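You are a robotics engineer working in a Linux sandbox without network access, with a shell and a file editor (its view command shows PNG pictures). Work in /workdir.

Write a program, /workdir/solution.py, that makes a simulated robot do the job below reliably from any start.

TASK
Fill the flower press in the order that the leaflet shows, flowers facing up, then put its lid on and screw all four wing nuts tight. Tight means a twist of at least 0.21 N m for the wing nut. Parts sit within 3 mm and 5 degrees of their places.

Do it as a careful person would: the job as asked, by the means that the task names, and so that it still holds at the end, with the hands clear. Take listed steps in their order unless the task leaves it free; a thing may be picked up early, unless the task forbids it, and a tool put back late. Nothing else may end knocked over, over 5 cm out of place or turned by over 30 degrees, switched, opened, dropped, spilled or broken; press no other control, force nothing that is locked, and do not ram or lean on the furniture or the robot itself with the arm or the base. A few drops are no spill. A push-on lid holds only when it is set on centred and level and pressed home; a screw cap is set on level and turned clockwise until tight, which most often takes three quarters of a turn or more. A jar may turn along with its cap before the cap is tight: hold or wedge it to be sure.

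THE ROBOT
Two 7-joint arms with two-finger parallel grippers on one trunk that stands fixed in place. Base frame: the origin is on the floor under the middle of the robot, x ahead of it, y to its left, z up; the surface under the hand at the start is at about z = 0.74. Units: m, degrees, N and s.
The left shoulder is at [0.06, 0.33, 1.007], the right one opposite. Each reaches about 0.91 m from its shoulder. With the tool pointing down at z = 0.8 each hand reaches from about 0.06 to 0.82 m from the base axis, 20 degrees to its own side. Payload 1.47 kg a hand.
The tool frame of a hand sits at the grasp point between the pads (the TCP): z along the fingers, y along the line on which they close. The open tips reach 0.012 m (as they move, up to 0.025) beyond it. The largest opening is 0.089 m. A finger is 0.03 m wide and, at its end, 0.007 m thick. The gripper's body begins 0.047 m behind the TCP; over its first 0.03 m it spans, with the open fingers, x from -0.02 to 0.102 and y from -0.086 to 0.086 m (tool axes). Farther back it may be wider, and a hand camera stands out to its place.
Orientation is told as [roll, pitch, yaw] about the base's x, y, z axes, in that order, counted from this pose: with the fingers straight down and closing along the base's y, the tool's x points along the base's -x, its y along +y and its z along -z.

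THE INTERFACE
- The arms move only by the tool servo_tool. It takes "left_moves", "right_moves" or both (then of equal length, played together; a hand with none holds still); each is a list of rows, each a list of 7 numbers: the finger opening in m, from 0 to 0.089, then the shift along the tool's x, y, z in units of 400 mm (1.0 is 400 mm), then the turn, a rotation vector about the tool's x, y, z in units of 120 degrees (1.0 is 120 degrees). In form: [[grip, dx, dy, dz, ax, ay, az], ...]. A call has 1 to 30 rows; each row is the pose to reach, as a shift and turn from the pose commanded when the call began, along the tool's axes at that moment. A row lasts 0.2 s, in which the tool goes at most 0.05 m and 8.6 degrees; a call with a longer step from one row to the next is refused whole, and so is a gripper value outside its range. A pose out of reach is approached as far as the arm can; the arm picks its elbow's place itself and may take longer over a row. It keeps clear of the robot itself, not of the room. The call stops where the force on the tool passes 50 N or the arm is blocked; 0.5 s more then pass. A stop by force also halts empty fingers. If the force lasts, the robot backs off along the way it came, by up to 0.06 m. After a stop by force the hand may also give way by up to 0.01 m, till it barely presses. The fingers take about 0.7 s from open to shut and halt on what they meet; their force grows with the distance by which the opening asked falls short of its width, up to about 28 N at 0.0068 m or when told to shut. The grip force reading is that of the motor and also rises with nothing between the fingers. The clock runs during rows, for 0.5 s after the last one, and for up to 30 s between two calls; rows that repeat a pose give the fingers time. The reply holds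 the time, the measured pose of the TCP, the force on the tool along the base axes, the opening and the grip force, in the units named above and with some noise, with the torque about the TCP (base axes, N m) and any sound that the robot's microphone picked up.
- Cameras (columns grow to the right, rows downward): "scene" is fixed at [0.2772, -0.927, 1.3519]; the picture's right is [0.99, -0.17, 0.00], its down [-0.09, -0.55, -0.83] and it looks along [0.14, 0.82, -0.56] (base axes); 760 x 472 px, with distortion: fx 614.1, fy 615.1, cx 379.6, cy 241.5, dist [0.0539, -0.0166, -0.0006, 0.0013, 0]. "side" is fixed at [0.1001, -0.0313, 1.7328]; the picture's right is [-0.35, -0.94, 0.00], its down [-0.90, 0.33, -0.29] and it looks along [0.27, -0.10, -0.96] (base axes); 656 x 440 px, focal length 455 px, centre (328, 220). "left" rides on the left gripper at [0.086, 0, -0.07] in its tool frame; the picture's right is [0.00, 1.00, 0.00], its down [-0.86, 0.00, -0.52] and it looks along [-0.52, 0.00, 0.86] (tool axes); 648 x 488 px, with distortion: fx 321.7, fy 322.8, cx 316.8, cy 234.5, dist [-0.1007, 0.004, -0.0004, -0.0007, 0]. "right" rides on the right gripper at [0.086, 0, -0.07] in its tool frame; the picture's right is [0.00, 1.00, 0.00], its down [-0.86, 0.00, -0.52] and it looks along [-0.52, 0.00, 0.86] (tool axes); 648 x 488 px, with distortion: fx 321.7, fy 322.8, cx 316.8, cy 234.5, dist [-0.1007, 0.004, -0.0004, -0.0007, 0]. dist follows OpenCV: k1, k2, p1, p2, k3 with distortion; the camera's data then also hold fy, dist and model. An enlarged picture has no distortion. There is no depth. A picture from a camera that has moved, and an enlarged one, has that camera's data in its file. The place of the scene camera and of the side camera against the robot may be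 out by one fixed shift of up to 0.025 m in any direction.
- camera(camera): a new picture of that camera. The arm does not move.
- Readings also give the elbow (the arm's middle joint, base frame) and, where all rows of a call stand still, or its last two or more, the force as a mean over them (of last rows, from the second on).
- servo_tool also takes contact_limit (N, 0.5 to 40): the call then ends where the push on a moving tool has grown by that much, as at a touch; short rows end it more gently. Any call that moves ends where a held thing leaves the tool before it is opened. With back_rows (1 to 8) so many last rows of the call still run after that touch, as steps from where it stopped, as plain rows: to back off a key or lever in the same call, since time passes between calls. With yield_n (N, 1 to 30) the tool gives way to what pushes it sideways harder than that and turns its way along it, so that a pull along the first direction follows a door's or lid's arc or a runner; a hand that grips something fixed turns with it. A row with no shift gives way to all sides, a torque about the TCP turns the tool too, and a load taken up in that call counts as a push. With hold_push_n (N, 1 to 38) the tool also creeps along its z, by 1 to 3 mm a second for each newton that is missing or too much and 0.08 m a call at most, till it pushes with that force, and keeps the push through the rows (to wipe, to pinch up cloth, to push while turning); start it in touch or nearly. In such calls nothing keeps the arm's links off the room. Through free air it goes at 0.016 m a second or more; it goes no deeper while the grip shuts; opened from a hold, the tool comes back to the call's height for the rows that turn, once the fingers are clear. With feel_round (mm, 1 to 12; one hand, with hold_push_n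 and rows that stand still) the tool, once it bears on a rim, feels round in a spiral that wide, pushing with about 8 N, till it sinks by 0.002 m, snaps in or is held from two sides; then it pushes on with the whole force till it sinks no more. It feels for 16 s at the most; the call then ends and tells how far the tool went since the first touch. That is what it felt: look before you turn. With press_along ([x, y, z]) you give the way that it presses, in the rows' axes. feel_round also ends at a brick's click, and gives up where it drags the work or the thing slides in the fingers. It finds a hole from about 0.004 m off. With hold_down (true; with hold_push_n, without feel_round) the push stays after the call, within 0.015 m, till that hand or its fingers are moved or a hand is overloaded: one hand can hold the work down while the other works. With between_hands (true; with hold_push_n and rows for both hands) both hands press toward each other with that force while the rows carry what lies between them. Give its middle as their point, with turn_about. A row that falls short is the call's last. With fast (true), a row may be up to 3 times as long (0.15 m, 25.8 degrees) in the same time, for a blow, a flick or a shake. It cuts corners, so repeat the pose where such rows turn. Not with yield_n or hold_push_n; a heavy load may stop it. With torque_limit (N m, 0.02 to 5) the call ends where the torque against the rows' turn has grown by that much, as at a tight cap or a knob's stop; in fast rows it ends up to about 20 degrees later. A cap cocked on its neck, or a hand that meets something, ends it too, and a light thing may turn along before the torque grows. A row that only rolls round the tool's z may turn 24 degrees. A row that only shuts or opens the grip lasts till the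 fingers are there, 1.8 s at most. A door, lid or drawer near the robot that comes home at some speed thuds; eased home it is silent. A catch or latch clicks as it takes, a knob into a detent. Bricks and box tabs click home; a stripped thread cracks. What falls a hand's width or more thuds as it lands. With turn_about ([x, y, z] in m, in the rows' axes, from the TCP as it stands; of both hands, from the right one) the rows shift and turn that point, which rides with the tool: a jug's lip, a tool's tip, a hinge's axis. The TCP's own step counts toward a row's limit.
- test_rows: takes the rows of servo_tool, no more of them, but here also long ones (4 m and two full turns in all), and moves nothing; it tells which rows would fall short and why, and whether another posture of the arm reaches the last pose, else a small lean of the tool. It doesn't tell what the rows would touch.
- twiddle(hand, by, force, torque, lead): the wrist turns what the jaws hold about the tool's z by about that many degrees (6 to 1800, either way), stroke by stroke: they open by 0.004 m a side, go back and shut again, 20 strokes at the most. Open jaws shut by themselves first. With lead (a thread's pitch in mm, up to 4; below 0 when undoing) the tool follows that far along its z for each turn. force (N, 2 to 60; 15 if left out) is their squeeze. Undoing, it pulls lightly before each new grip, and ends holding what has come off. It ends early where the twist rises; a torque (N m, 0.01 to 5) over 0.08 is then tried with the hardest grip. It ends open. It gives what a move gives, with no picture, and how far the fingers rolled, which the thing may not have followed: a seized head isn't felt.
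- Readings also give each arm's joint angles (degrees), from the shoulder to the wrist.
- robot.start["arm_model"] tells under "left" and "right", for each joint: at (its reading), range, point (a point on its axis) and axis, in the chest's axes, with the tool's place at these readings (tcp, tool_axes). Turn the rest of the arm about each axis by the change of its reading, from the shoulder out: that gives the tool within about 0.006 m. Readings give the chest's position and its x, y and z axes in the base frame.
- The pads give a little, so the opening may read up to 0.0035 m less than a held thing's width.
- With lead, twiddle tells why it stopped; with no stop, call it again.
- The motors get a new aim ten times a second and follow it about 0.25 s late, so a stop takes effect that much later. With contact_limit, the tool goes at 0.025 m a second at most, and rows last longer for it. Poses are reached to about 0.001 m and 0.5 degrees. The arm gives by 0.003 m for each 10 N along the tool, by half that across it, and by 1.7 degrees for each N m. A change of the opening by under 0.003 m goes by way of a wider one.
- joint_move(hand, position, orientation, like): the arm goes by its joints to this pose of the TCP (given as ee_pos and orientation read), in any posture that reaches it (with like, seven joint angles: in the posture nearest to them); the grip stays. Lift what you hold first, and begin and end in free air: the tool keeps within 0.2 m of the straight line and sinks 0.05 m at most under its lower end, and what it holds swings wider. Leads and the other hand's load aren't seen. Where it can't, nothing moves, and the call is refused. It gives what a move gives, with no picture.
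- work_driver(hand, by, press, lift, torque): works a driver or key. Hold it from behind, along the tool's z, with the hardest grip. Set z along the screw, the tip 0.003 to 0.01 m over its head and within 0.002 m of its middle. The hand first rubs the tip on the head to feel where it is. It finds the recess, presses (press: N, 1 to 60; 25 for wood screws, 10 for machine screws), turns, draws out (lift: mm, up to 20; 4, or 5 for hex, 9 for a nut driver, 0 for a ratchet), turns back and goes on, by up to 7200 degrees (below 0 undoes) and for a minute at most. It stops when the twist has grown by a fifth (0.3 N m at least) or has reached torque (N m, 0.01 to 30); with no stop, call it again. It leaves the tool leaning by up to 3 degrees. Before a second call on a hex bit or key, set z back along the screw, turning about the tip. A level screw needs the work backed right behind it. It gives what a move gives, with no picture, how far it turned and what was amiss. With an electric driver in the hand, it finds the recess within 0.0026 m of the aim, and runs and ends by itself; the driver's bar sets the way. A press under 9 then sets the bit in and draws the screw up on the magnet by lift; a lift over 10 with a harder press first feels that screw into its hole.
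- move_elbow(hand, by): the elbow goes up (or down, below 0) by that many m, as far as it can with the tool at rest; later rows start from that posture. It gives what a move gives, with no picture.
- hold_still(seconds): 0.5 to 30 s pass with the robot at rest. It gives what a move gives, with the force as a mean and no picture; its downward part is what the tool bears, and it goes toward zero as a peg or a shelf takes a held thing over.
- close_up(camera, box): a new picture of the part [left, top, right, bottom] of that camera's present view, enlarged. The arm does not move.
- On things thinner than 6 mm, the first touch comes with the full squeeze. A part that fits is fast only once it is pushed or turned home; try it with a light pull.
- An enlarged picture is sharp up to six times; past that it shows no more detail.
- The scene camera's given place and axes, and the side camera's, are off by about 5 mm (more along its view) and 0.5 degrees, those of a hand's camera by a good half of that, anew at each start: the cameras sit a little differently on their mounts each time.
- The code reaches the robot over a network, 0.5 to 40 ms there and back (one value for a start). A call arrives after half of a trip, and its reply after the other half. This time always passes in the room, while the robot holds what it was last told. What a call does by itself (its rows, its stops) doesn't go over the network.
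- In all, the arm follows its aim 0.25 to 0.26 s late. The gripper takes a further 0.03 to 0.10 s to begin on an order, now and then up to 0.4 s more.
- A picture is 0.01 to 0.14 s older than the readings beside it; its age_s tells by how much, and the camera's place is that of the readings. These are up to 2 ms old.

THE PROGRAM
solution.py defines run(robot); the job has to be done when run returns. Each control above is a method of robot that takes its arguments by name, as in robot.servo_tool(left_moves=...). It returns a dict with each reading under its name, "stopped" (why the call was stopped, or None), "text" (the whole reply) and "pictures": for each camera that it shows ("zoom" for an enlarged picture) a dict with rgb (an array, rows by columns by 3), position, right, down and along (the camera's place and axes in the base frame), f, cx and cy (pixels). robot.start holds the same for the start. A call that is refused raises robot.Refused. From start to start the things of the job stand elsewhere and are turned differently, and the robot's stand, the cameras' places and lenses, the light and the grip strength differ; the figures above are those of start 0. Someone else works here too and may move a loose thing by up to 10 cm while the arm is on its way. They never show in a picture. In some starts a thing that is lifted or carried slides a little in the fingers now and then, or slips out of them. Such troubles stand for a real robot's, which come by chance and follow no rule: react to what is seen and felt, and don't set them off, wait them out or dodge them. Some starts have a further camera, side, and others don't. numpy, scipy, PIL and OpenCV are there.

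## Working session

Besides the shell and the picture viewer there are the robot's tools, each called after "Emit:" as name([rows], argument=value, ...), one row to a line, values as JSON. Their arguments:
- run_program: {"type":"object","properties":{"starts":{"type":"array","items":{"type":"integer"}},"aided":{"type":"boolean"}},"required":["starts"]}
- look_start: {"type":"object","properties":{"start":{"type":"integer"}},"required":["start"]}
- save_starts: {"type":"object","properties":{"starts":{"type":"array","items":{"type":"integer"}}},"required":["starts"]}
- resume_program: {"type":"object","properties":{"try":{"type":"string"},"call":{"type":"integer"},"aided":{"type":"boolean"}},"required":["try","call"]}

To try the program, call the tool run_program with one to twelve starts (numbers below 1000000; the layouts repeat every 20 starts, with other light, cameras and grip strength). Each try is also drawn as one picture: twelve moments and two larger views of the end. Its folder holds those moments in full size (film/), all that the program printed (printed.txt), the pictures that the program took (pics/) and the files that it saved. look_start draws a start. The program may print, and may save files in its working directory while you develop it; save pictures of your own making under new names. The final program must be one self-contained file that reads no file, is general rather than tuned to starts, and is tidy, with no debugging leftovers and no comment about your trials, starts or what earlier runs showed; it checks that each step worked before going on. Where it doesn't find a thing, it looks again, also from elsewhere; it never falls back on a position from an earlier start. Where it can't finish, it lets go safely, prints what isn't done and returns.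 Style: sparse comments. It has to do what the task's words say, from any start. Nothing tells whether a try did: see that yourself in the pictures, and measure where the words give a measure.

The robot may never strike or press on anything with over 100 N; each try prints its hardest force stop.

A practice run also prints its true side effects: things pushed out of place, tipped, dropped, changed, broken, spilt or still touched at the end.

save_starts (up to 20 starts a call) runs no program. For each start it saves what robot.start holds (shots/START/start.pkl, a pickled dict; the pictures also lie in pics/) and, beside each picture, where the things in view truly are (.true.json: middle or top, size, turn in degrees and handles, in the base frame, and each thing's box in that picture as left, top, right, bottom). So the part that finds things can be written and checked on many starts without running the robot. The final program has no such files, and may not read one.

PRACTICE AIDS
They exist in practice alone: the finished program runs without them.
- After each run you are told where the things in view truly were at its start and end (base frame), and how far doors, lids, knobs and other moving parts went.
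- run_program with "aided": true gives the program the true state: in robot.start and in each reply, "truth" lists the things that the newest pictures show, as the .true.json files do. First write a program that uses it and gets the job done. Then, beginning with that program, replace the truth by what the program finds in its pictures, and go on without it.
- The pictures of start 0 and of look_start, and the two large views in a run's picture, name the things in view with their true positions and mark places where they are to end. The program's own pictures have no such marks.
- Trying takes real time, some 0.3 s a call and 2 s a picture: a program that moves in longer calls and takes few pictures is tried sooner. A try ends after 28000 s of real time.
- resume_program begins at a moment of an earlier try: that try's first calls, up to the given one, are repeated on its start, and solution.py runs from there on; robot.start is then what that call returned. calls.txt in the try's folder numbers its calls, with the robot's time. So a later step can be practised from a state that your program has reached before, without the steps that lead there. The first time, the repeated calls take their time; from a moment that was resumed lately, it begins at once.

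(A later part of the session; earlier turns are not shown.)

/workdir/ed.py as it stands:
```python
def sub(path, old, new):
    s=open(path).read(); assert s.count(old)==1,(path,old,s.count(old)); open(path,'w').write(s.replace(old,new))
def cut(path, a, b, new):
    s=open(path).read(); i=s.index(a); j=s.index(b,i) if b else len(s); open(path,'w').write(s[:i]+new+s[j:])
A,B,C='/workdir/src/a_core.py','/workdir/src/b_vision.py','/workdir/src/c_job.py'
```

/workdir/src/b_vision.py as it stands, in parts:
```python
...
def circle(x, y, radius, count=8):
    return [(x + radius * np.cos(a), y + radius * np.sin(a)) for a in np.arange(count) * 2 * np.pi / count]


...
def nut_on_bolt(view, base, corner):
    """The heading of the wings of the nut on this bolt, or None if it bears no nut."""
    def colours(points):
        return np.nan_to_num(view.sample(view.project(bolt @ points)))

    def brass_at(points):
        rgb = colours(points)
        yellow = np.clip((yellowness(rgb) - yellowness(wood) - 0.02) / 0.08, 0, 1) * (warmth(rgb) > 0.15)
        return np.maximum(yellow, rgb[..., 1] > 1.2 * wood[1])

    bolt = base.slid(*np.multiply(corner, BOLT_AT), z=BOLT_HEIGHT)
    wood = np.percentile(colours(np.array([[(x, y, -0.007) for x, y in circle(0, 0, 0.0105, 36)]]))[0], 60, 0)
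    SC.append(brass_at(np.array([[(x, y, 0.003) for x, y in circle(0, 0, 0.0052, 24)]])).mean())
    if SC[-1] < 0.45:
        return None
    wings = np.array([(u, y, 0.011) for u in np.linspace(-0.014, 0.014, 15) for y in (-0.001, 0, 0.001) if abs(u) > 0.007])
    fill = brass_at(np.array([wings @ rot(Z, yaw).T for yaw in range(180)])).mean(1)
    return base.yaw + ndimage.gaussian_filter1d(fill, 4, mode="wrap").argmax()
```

View /workdir/v/a.png

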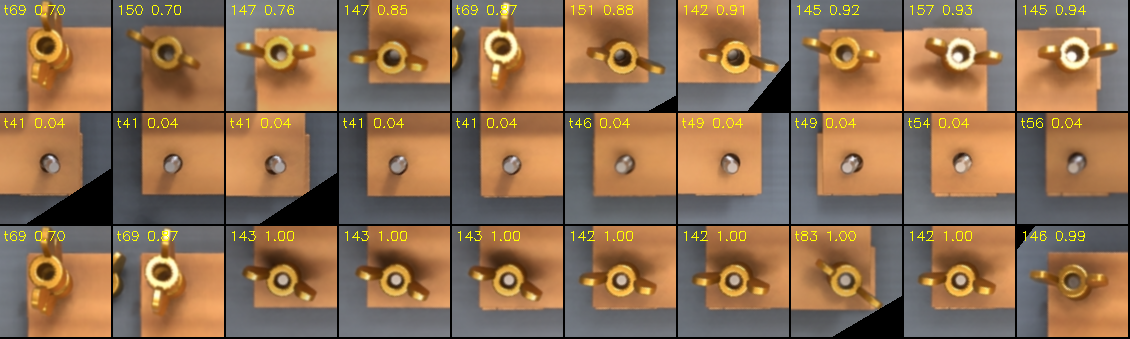

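```bash
cd /workdir && python3 - <<'E'
from ed import *
sub(B,'''    SC.append(brass_at(np.array([[(x, y, 0.003) for x, y in circle(0, 0, 0.0052, 24)]])).mean())
    if SC[-1] < 0.45:
''','''    if brass_at(np.array([[(x, y, 0.003) for x, y in circle(0, 0, 0.0052, 24)]])).mean() < 0.35:
''')
E
for s in 147 157 146; do echo == $s; awk '/add_lid/{f=1} f' runs/028_start$s/log.txt | grep -E "TROUBLE in (pick|nut_plan|see_nut|start|put|run|firm)|see_nut|TRUTH nut|nut_plan|put_nut|heard|stopped in|start_nut \(|HELD|spots" | sed -E 's/ q \[.*//; s/nut_plan \([^)]*\) [a-z]*\)/plan/; s/the force on the tool.*//' | cut -c1-170 | (case $s in 147) tail -22;; 157) head -8;; 146) grep -vE "stopped|TRUTH|HELD" | head -30;; esac); done; echo; grep -h TRUTH runs/028_start143/log.txt | grep -v "TRUTH nut" | sed -E 's/\| nut.*//; s/ t0//g' | cut -c10-200
```

```text
== 147
   TRUTH nut 534,17,790 y-75 t0 | nut 427,-88,790 y-89 t0 | nut 533,-89,790 y91 t0 | nut 309,211,746 y144 t90
TROUBLE in nut_plan a nut lies where no hand can take it
   spots [[312, 211]]
  #598 t1210 see_nut (right [0.3123 0.2111 0.7533]) -> P(314.7,217.6,747.0|87.9,-28.6,-27.9)
   TRUTH nut 534,17,790 y-75 t0 | nut 427,-88,790 y-89 t0 | nut 533,-89,790 y91 t0 | nut 309,211,746 y144 t90
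TROUBLE in nut_plan a nut lies where no hand can take it
   spots [[314, 213]]
  #624 t1254 see_nut (right [0.3143 0.2132 0.7533]) -> P(314.5,217.5,747.0|87.7,-28.4,-27.9)
   TRUTH nut 534,17,790 y-75 t0 | nut 427,-88,790 y-89 t0 | nut 533,-89,790 y91 t0 | nut 309,211,746 y144 t90
TROUBLE in nut_plan a nut lies where no hand can take it
   spots [[313, 213]]
  #647 t1291 see_nut (right [0.3135 0.2131 0.7533]) -> P(314.5,217.5,747.1|88.4,-28.8,-27.9)
   TRUTH nut 534,17,790 y-75 t0 | nut 427,-88,790 y-89 t0 | nut 533,-89,790 y91 t0 | nut 309,211,746 y144 t90
TROUBLE in nut_plan a nut lies where no hand can take it
   spots [[312, 211]]
  #671 t1332 see_nut (right [0.3123 0.2112 0.7533]) -> P(314.6,217.7,747.0|87.5,-28.4,-28.0)
   TRUTH nut 534,17,790 y-75 t0 | nut 427,-88,790 y-89 t0 | nut 533,-89,790 y91 t0 | nut 309,211,746 y144 t90
TROUBLE in nut_plan a nut lies where no hand can take it
   spots [[315, 213]]
  #695 t1368 see_nut (right [0.3151 0.2134 0.7533]) -> P(314.8,217.6,746.9|87.2,-28.3,-28.1)
   TRUTH nut 534,17,790 y-75 t0 | nut 427,-88,790 y-89 t0 | nut 533,-89,790 y91 t0 | nut 309,211,746 y144 t90
TROUBLE in nut_plan a nut lies where no hand can take it
== 157
   spots [[332, -554], [393, -94], [403, -33], [334, 116]]
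  #273 t531 see_nut (right [ 0.3315 -0.5545  0.752 ]) -> P(331.9,-556.3,749.2|0.0,0.0,22.7)
   TRUTH nut 332,118,756 y129 t0 | nut 393,-94,756 y136 t0 | nut 401,-32,756 y99 t0 | nut 333,-556,756 y-158 t0
  #273 t531 plan -> (right P(331.9,-556.3,783.2|35.5,-176.5,-0.0) 0.011 None)
TROUBLE in pick_nut the right hand does not hold what it should
  #290 t564 see_nut (right [ 0.3926 -0.0939  0.752 ]) -> P(392.5,-94.4,749.1|0.0,0.0,135.4)
   TRUTH nut 332,118,756 y129 t0 | nut 393,-94,756 y136 t0 | nut 401,-32,756 y99 t0 | nut 360,-609,756 y180 t0
  #290 t564 plan -> (right P(392.5,-94.4,783.1|166.5,-68.3,0.0) 0.011 None)
== 146
   spots [[622, -158], [360, -407], [556, -463], [598, 75]]
  #444 t889 see_nut (right [ 0.6219 -0.1577  0.7542]) -> P(622.5,-159.8,748.2|0.0,0.0,102.9)
  #444 t889 plan -> (right P(622.5,-159.8,782.2|140.8,-112.1,0.0) 0.011 None)
 #464 t927 start_nut (P(-0.9,-0.0,34.1|0.0,179.8,0.0) [ 0.4753 -0.2384  0.7882]) -> True
  #490 t1000 see_nut (right [ 0.3601 -0.407   0.7542]) -> P(359.2,-408.0,741.2|-11.9,1.3,163.3)
  #490 t1000 plan -> (right P(354.4,-406.8,774.8|176.8,-25.3,12.9) 0.011 None)
 #502 t1027 start_nut (P(0.2,0.0,33.0|0.0,179.7,0.0) [ 0.581  -0.1315  0.7882]) -> True
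  #528 t1101 see_nut (right [ 0.5564 -0.463   0.7542]) -> P(556.2,-464.3,748.2|0.0,0.0,59.5)
  #528 t1101 plan -> (right P(556.2,-464.3,782.2|89.3,-156.3,-0.0) 0.011 None)
  #546 t1132 see_nut (right [0.5983 0.0745 0.7532]) -> P(597.9,74.3,748.2|0.0,0.0,11.1)
  #546 t1132 plan -> (right P(597.9,74.3,782.2|17.3,-179.2,-0.0) 0.011 None)
TROUBLE in pick_nut the right arm did not get through: out of reach
   spots [[564, -396], [597, 73]]
  #576 t1188 see_nut (right [ 0.5636 -0.3962  0.7542]) -> P(564.7,-398.2,748.2|0.0,0.0,139.0)
  #576 t1188 plan -> (right P(565.4,-402.4,782.9|-160.4,59.9,7.5) 0.011 P(559.9,-425.2,748.2|0.0,0.0,139.0))
  #586 t1205 put_nut (right P(1.1,0.0,34.7|-0.0,-172.1,0.0) P(559.9,-425.2,748.2|0.0,0.0,139.0) 0.011) -> None
  #590 t1211 see_nut (right [ 0.5599 -0.4252  0.7562]) -> P(559.6,-425.5,748.2|0.0,0.0,138.5)
  #590 t1211 plan -> (right P(559.6,-425.5,782.2|168.3,-63.8,0.0) 0.011 None)
 #606 t1242 start_nut (P(-0.4,0.0,35.0|0.0,-180.0,-0.0) [ 0.5814 -0.238   0.7882]) -> True
  #629 t1310 see_nut (right [0.5966 0.0735 0.7532]) -> P(597.6,74.2,748.2|0.0,0.0,11.0)
  #629 t1310 plan -> (right P(597.6,74.2,782.2|17.2,-179.2,-0.0) 0.011 None)
 #644 t1338 start_nut (P(0.2,-0.0,33.6|0.0,-179.8,0.0) [ 0.4747 -0.1315  0.7882]) -> True

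[0.58, -0.235, 0.768] -90.0 card -1,-1,1 y-89
[0.58, -0.235, 0.768] -90.0 pans 0,2,4 y-91 | card 0,-2,1 y-90
[0.579, -0.235, 0.768] -90.0 pans 0,0,4 y-90 | card 0,-1,6 y-91 | card 1,-2,1 y-90
[0.579, -0.235, 0.768] -90.0 pans -1,0,4 y-91 | card 1,-1,6 y-92 | fern 1,0,9 y-93 | card 1,-2,1 y-90
[0.579, -0.235, 0.768] -90.0 card 0,-2,11 y-90 | pans -1,0,4 y-90 | card 1,-1,6 y-92 | fern 1,0,9 y-93 | card 1,-2,1 y-90
[0.579, -0.235, 0.768] -90.0 card -1,1,11 y-90 | pans -1,0,4 y-90 | card 1,-1,6 y-92 | fern 1,0,9 y-93 | card 1,-2,1 y-90 | mari -1,1,14 y-90
[0.579, -0.235, 0.768] -90.0 card -1,1,11 y-90 | pans -1,0,4 y-90 | card 1,-1,6 y-92 | fern 1,0,9 y-93 | card 1,-2,1 y-90 | mari -1,1,14 y-90
[0.579, -0.235, 0.768] -90.0 card -1,1,11 y-90 | pans -1,0,4 y-91 | card 1,-1,6 y-92 | fern 1,0,9 y-93 | card 0,-2,1 y-90 | mari -1,1,13 y-90 | lid 0,-1,27 y90
[0.579, -0.235, 0.768] -90.0 card -1,1,11 y-90 | pans -1,0,4 y-91 | card 1,-1,6 y-92 | fern 1,0,9 y-93 | card 0,-2,1 y-90 | mari -1,1,13 y-90 | lid 0,-1,27 y90
[0.58, -0.236, 0.768] -90.0 card -1,1,11 y-89 | pans -1,0,4 y-90 | card 1,-1,6 y-92 | fern 1,0,9 y-93 | card 0,-1,1 y-89 | mari -1,1,13 y-90 | lid 0,0,27 y90 
[0.58, -0.236, 0.768] -90.0 card -1,1,11 y-90 | pans 0,0,4 y-90 | card 1,-1,6 y-92 | fern 1,0,9 y-93 | card 0,-1,1 y-90 | mari -1,1,14 y-90 | lid 0,0,27 y90 
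[0.58, -0.236, 0.768] -90.0 card -1,1,11 y-90 | pans 0,0,4 y-90 | card 1,-1,6 y-92 | fern 1,0,9 y-93 | card 1,-1,1 y-90 | mari -1,1,14 y-90 | lid 0,0,27 y90 
[0.58, -0.236, 0.768] -90.0 card -1,1,11 y-90 | pans 0,0,4 y-91 | card 1,-1,6 y-92 | fern 1,0,9 y-93 | card 0,-1,1 y-90 | mari -1,1,14 y-90 | lid 0,0,27 y90 
[0.58, -0.236, 0.768] -90.0 card -1,1,11 y-90 | pans 0,0,4 y-90 | card 1,-1,6 y-92 | fern 1,0,9 y-93 | card 1,-1,1 y-90 | mari -1,1,14 y-90 | lid 0,0,27 y90 
[0.58, -0.236, 0.768] -90.0 card -1,1,11 y-90 | pans 0,0,4 y-91 | card 1,-1,6 y-92 | fern 1,0,9 y-93 | card 1,-1,1 y-90 | mari -1,1,14 y-90 | lid 0,0,27 y90 
[0.58, -0.236, 0.768] -90.0 card 0,1,11 y-91 | pans 0,1,4 y-91 | card 2,0,6 y-93 | fern 2,1,9 y-94 | card 1,-1,1 y-91 | mari 0,1,14 y-91 | lid 1,0,27 y90 
[0.58, -0.235, 0.768] -91.0 card -1,1,11 y-91 | pans 0,0,4 y-92 | card 1,0,6 y-94 | fern 1,0,9 y-94 | card 0,-1,1 y-91 | mari -1,1,14 y-91 | lid 0,-1,27 y89 
```

```bash
cd /workdir && ls && wc -l src/*.py && cat src/a_core.py
```

```text
build.sh
cal.pkl
cal2.pkl
dev
drops.pkl
ds.py
ed.py
lg.py
log.txt
m.py
meas.py
mkcal.py
mock.py
mockall.sh
mont.py
pics
runs
shots
show.py
solution.py
src
src_old6
src_old7
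start0
summ.py
summ2.py
t1.py
t2.py
t3.py
tb.py
tb2.py
tb3.py
tb4.py
tb5.py
tc1.py
tc2.py
tdbg.py
tdbg2.py
tdbg3.py
tl.py
tl2.py
tn.py
tn2.py
tn3.py
tn4.py
to1.py
to2.py
tp0.py
tp1.py
tp2.py
tp3.py
tp4.py
tp5.py
tt1.py
tt2.py
tt3.py
tt4.py
tt5.py
tt6.py
tt7.py
tt8.py
tt9.py
tv.py
tv1.py
tv2.py
tv3.py
tv4.py
tw1.py
tw2.py
v
  318 src/a_core.py
  411 src/b_vision.py
  863 src/c_job.py
 1592 total
"""Fill a flower press as its leaflet shows, put its lid on and tighten the four wing nuts."""
import contextlib
import functools
import itertools

import cv2
import numpy as np
from scipy import ndimage
from scipy.optimize import least_squares, minimize
from scipy.spatial.transform import Rotation

X, Y, Z = np.eye(3)
DOWN = np.diag([-1.0, 1.0, -1.0])

# The robot
OPEN = 0.089
TIP, FINGER = 0.0242, 0.0067
WRIST = 0.247
REACH = 0.695
HIGH = 1.02
LENS = np.array([0.086, 0.0, -0.07])
SIGHT = np.array([-0.342, 0.0, 0.940])

# The kit
TABLE = 0.74
BOARD = 0.008
PLATE, PLATE_HALF = 0.009, 0.066
BOLT_AT, BOLT_HEIGHT = 0.053, 0.031
SHEET_HALF, CHAMFER = 0.06, 0.02
CARD, BLOTTER = 0.003, 0.002
PITCH, TORQUE = 0.001, 0.32
SLOT, RATE = 0.008, 22.5
CORNERS = (-1, -1), (1, 1), (1, -1), (-1, 1)


class Trouble(Exception):
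    """A step did not work."""


def vec(*values):
    return np.array(values, float)


def unit(v):
    return v / np.linalg.norm(v)


def rot(axis, degrees):
    return Rotation.from_rotvec(np.radians(degrees) * unit(axis)).as_matrix()


def turn_of(R):
    return np.degrees(Rotation.from_matrix(R).as_rotvec())


def heading(v):
    return np.degrees(np.arctan2(v[1], v[0]))


def wrap(angle, period=360):
    return (angle + period / 2) % period - period / 2


def swing(a, b):
    """The least rotation that takes direction a to direction b."""
    axis = np.cross(a, b)
    if np.linalg.norm(axis) < 1e-9:
        return np.eye(3)
    return rot(axis, np.degrees(np.arctan2(np.linalg.norm(axis), a @ b)))


def tilt(pose):
    return np.degrees(np.arccos(np.clip(pose.R[2, 2], -1, 1)))


def down(yaw):
    return rot(Z, yaw) @ DOWN


class Pose:
    def __init__(self, p=(0, 0, 0), R=np.eye(3)):
        self.p, self.R = np.array(p, float), np.array(R, float)

    def __matmul__(self, other):
        if isinstance(other, Pose):
            return Pose(self @ other.p, self.R @ other.R)
        return other @ self.R.T + self.p

    def __add__(self, shift):
        return Pose(self.p + shift, self.R)

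    def inverse(self):
        return Pose(-self.R.T @ self.p, self.R.T)

    def slid(self, x, y, degrees=0.0, z=0.0):
        """The pose after a shift along its own axes and a turn about its own z."""
        return self @ Pose((x, y, z), rot(Z, degrees))

    @property
    def yaw(self):
        return heading(self.R[:, 0])


class View:
    """A picture with the pose of its camera."""

    def __init__(self, picture, correction=Pose(), balance=1.0):
        self.rgb = cv2.GaussianBlur((picture["rgb"] * balance).astype(np.float32), (0, 0), 0.7)
        axes = np.array([picture["right"], picture["down"], picture["along"]]).T
        self.given = Pose(picture["position"], Rotation.from_matrix(axes).as_matrix())
        self.camera = self.given @ correction
        self.focal = vec(picture["f"], picture.get("fy", picture["f"]))
        self.centre = vec(picture["cx"], picture["cy"])
        self.dist = picture.get("dist", np.zeros(5))

    def project(self, points, camera=None):
        local = (camera or self.camera).inverse() @ points
        x, y = np.moveaxis(local[..., :2] / np.maximum(local[..., 2:], 1e-3), -1, 0)
        k1, k2, p1, p2, k3 = self.dist
        r2 = np.minimum(x * x + y * y, 2.5)
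        k = 1 + r2 * (k1 + r2 * (k2 + r2 * k3))
        bent = [x * k + 2 * p1 * x * y + p2 * (r2 + 2 * x * x), y * k + p1 * (r2 + 2 * y * y) + 2 * p2 * x * y]
        return np.stack(bent, -1) * self.focal + self.centre

    def sample(self, pixels):
        """Colours at these pixels, NaN outside the picture."""
        return cv2.remap(self.rgb, pixels.astype(np.float32), None, cv2.INTER_LINEAR, borderValue=(np.nan,) * 3)

    def flat(self, plane, half, step):
        """The picture redrawn on a plane (rows along its x, columns along its y), with the points drawn."""
        a, b = (np.arange(-h, h + step / 2, step) for h in half)
        points = plane @ np.stack(np.meshgrid(a, b, [0.0], indexing="ij"), -1)[:, :, 0]
        return self.sample(self.project(points)), points


class Arm:
    def __init__(self, robot, name):
        self.robot, self.name = robot, name
        self.side = 1 if name == "left" else -1
        self.shoulder = np.array(robot.start["chest position"]) + vec(0.06, 0.33 * self.side, 0)
        self.correction, self.balance, self.bias, self.base = Pose(), 1.0, np.zeros(3), None
        self.read(robot.start)
        self.aim, self.opening = self.pose, OPEN

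    def read(self, reply):
        R = Rotation.from_euler("xyz", reply[self.name + "_orientation"], degrees=True).as_matrix()
        self.pose = Pose(reply[self.name + "_ee_pos"] + self.bias, R @ DOWN)
        self.width = reply[self.name + "_width"]
        self.force = np.array(reply[self.name + "_ft_force"])
        self.moment = np.array(reply[self.name + "_moment"])
        self.last_joint = reply[self.name + "_joint angles"][-1]
        self.stopped = reply["stopped"]

    def stretch(self, pose):
        return np.linalg.norm(pose @ (-WRIST * Z) - self.shoulder)

    def twist(self, pose, last_joint=0.0):
        """The yaw of a tool pose, counted so that the last joint stands nearest to this angle."""
        yaw = heading((swing(pose.R[:, 2], -Z) @ pose.R @ DOWN)[:, 0])
        middle = heading(pose @ (-WRIST * Z) - self.shoulder) + (180 + last_joint) * self.side
        return middle + wrap(yaw - middle)

    def reaches(self, pose):
        wrist = pose @ (-WRIST * Z) - self.shoulder
        last_joint = self.twist(pose) - heading(wrist) - 180 * self.side
        clear = wrist[0] > 0.13 and min(np.hypot(wrist[0], wrist[1] + y) for y in (0, 0.66 * self.side)) > 0.2
        return self.stretch(pose) < REACH and clear and abs(last_joint) < 165

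    def within_reach(self, pose):
        """The pose, drawn toward the shoulder as far as need be."""
        return pose + max(0, self.stretch(pose) - REACH) * unit(self.shoulder - pose @ (-WRIST * Z))

    def arrived(self, distance, degrees):
        error = self.aim.inverse() @ self.pose
        return np.linalg.norm(error.p) < distance and np.linalg.norm(turn_of(error.R)) < degrees

    def wait(self, seconds):
        self.read(self.robot.hold_still(seconds=seconds))

    def play(self, steps, **limits):
        """Run through (pose, opening) steps; False if a call was stopped."""
        while steps:
            back, rows, last = self.aim.inverse(), [], np.zeros(3)
            for pose, opening in steps[:30]:
                step = back @ pose
                turn = turn_of(step.R)
                if np.linalg.norm(turn - last) > 90:
                    turn -= 360 * unit(turn)
                rows.append([float(v) for v in (opening, *step.p / 0.4, *turn / 120)])
                last = turn
            (self.aim, self.opening), steps = steps[len(rows) - 1], steps[len(rows):]
            self.read(self.robot.servo_tool(**{self.name + "_moves": rows}, **limits))
            if not self.stopped and not self.arrived(0.003, 2):
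                self.wait(1.5)
            if self.stopped or not self.arrived(0.012, 4):
                self.aim = self.pose
                return False
            # Rows count from the commanded pose, which is only known through the measured one.
            error, trust = self.aim.inverse() @ self.pose, 0.2 if self.arrived(0.0025, 2) else 0.9
            self.aim = self.aim @ Pose(trust * error.p, Rotation.from_rotvec(0.6 * turn_of(error.R), True).as_matrix())
        return True

    @staticmethod
    def line(start, goal, turn, step):
        def between(k):
            z = unit(start.R[:, 2] * (1 - k) + goal.R[:, 2] * k)
            return Pose(start.p + (goal.p - start.p) * k, swing(-Z, z) @ down(turn[0] + (turn[1] - turn[0]) * k))

        count = max(1, int(np.ceil(np.linalg.norm(goal.p - start.p) / step)))
        while True:
            poses = [between(k) for k in np.linspace(0, 1, count + 1)]
            largest = max(np.linalg.norm(turn_of(a.R.T @ b.R)) for a, b in zip(poses, poses[1:]))
            if largest < 8.4:
                return poses[1:]
            count = max(count + 1, int(count * largest / 8.4))

    def attempt(self, *goals, opening=None, step=0.048, rest=0, **limits):
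        opening = self.opening if opening is None else opening
        poses, yaw = [self.aim], self.twist(self.aim, self.last_joint)
        for goal in goals:
            turn = self.twist(goal) - yaw
            turn = wrap(turn) if abs(wrap(turn)) < 6 else turn
            poses += self.line(poses[-1], goal, (yaw, yaw + turn), step)
            yaw += turn
        return self.play([(pose, opening) for pose in poses[1:] + poses[-1:] * rest], **limits)

    def move(self, *goals, **options):
        if not self.attempt(*goals, **options):
            raise Trouble(f"the {self.name} arm did not get through: {self.stopped or 'out of reach'}")

    def settle(self, goal, within=0.0007, tries=5, **options):
        """Go to a pose and aim anew until the hand is measured to be there."""
        self.move(goal, rest=1, **options)
        for _ in range(tries):
            miss = self.pose.p - goal.p
            if np.linalg.norm(miss * (1, 1, 0.6)) < within:
                break
            again = Pose(self.aim.p - 0.5 * miss, goal.R)
            self.move(again + 0.002 * Z, again, rest=1)

    def touch(self, depth, force=3, step=0.001):
        """Go down until something is met; False if nothing is."""
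        self.attempt(self.aim + -depth * Z, step=step, contact_limit=force)
        return bool(self.stopped)

    def press(self, force, steps=None, **limits):
        """Push lightly along the tool, standing still or through these steps."""
        self.play(steps or [(self.aim, self.opening)] * 6, hold_push_n=force, **limits)
        self.aim = self.pose

    def grip(self, opening):
        self.play([(self.aim, opening)])

    def check_grip(self, least, most):
        if not least < self.width < most:
            self.grip(min(most + 0.02, OPEN))
            raise Trouble(f"the {self.name} hand does not hold what it should")

    def travel(self, goal, height, **options):
        """Go to a pose by a way that keeps the TCP at this height or above."""
        legs = [p + (height - p.p[2]) * Z for p in (self.aim, goal) if p.p[2] < height - 0.005]
        self.move(*legs, goal, **options)

    def viewpoint(self, target, eye, roll=None):
        """The tool pose that has the camera at eye, or as near as the arm reaches, looking at target.

        At roll 0 the camera is on the shoulder's side of the hand, at 180 on the far side."""
        while True:
            out = (eye - self.shoulder) * vec(1, 1, 0)
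            turned = np.interp(np.linalg.norm(out), (0.3, 0.55), (60, 170)) if roll is None else roll
            R = down(heading(out) + self.side * turned)
            R = swing(R @ SIGHT, unit(target - eye)) @ R
            pose = Pose(eye - R @ LENS, R)
            if self.stretch(pose) < REACH:
                return pose
            eye = eye - 0.01 * unit(out)

    def picture(self, target=None, radius=None):
        """The whole view, or an enlarged one of the ball of this radius round the target."""
        if radius is None:
            reply = self.robot.camera(camera=self.name)
            self.lens = View(reply["pictures"][self.name])
            self.lens.camera = self.pose.inverse() @ self.lens.camera
            return View(reply["pictures"][self.name], self.correction, self.balance)
        local = self.pose.inverse() @ target
        size = vec(*self.lens.rgb.shape[1::-1])
        half = np.minimum(self.lens.focal[0] * radius / np.linalg.norm(local - LENS) * vec(4 / 3, 1), size / 2 - 2)
        middle = np.clip(self.lens.project(local), half + 1, size - half - 1)
        box = [int(v) for v in (*(middle - half), *(middle + half))]
        reply = self.robot.close_up(camera=self.name, box=box)
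        return View(reply["pictures"]["zoom"], self.correction, self.balance)

    def wake(self):
        """Take the hand to a known posture, and match its readings to the place given for its camera."""
        self.park()
        self.wait(0.5)
        self.bias = self.bias + self.picture().given.p - self.pose @ LENS

    def look(self, target, eye, radius=None, roll=None, height=0.93):
        self.travel(self.viewpoint(target, eye, roll), height, opening=OPEN, rest=2)
        return self.picture(target, radius)

    def fly(self, goal, posture):
        """Go through free air to a pose, by the joints if possible, so that the arm unwinds."""
        self.travel(Pose(self.aim.p * (1, 1, 0) + max(self.aim.p[2], HIGH) * Z, self.aim.R), HIGH)
        angles = Rotation.from_matrix(goal.R @ DOWN).as_euler("xyz", degrees=True)
        try:
            self.read(self.robot.joint_move(hand=self.name, position=goal.p.tolist(), orientation=angles.tolist(),
                                            like=list(posture)))
            self.aim = goal if not self.stopped else self.pose
        except self.robot.Refused:
            self.move(goal)

    def park(self):
        place = Pose(self.shoulder + vec(0.34, 0.18 * self.side, 0.06), down(150 * self.side))
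        if np.linalg.norm(self.aim.p - place.p) > 0.01:
            self.travel(Pose(place.p, swing(self.aim.R[:, 2], -Z) @ self.aim.R), 0.98)
            self.fly(place, (-28, 0, 0, 110, 0, 70, -58))
```

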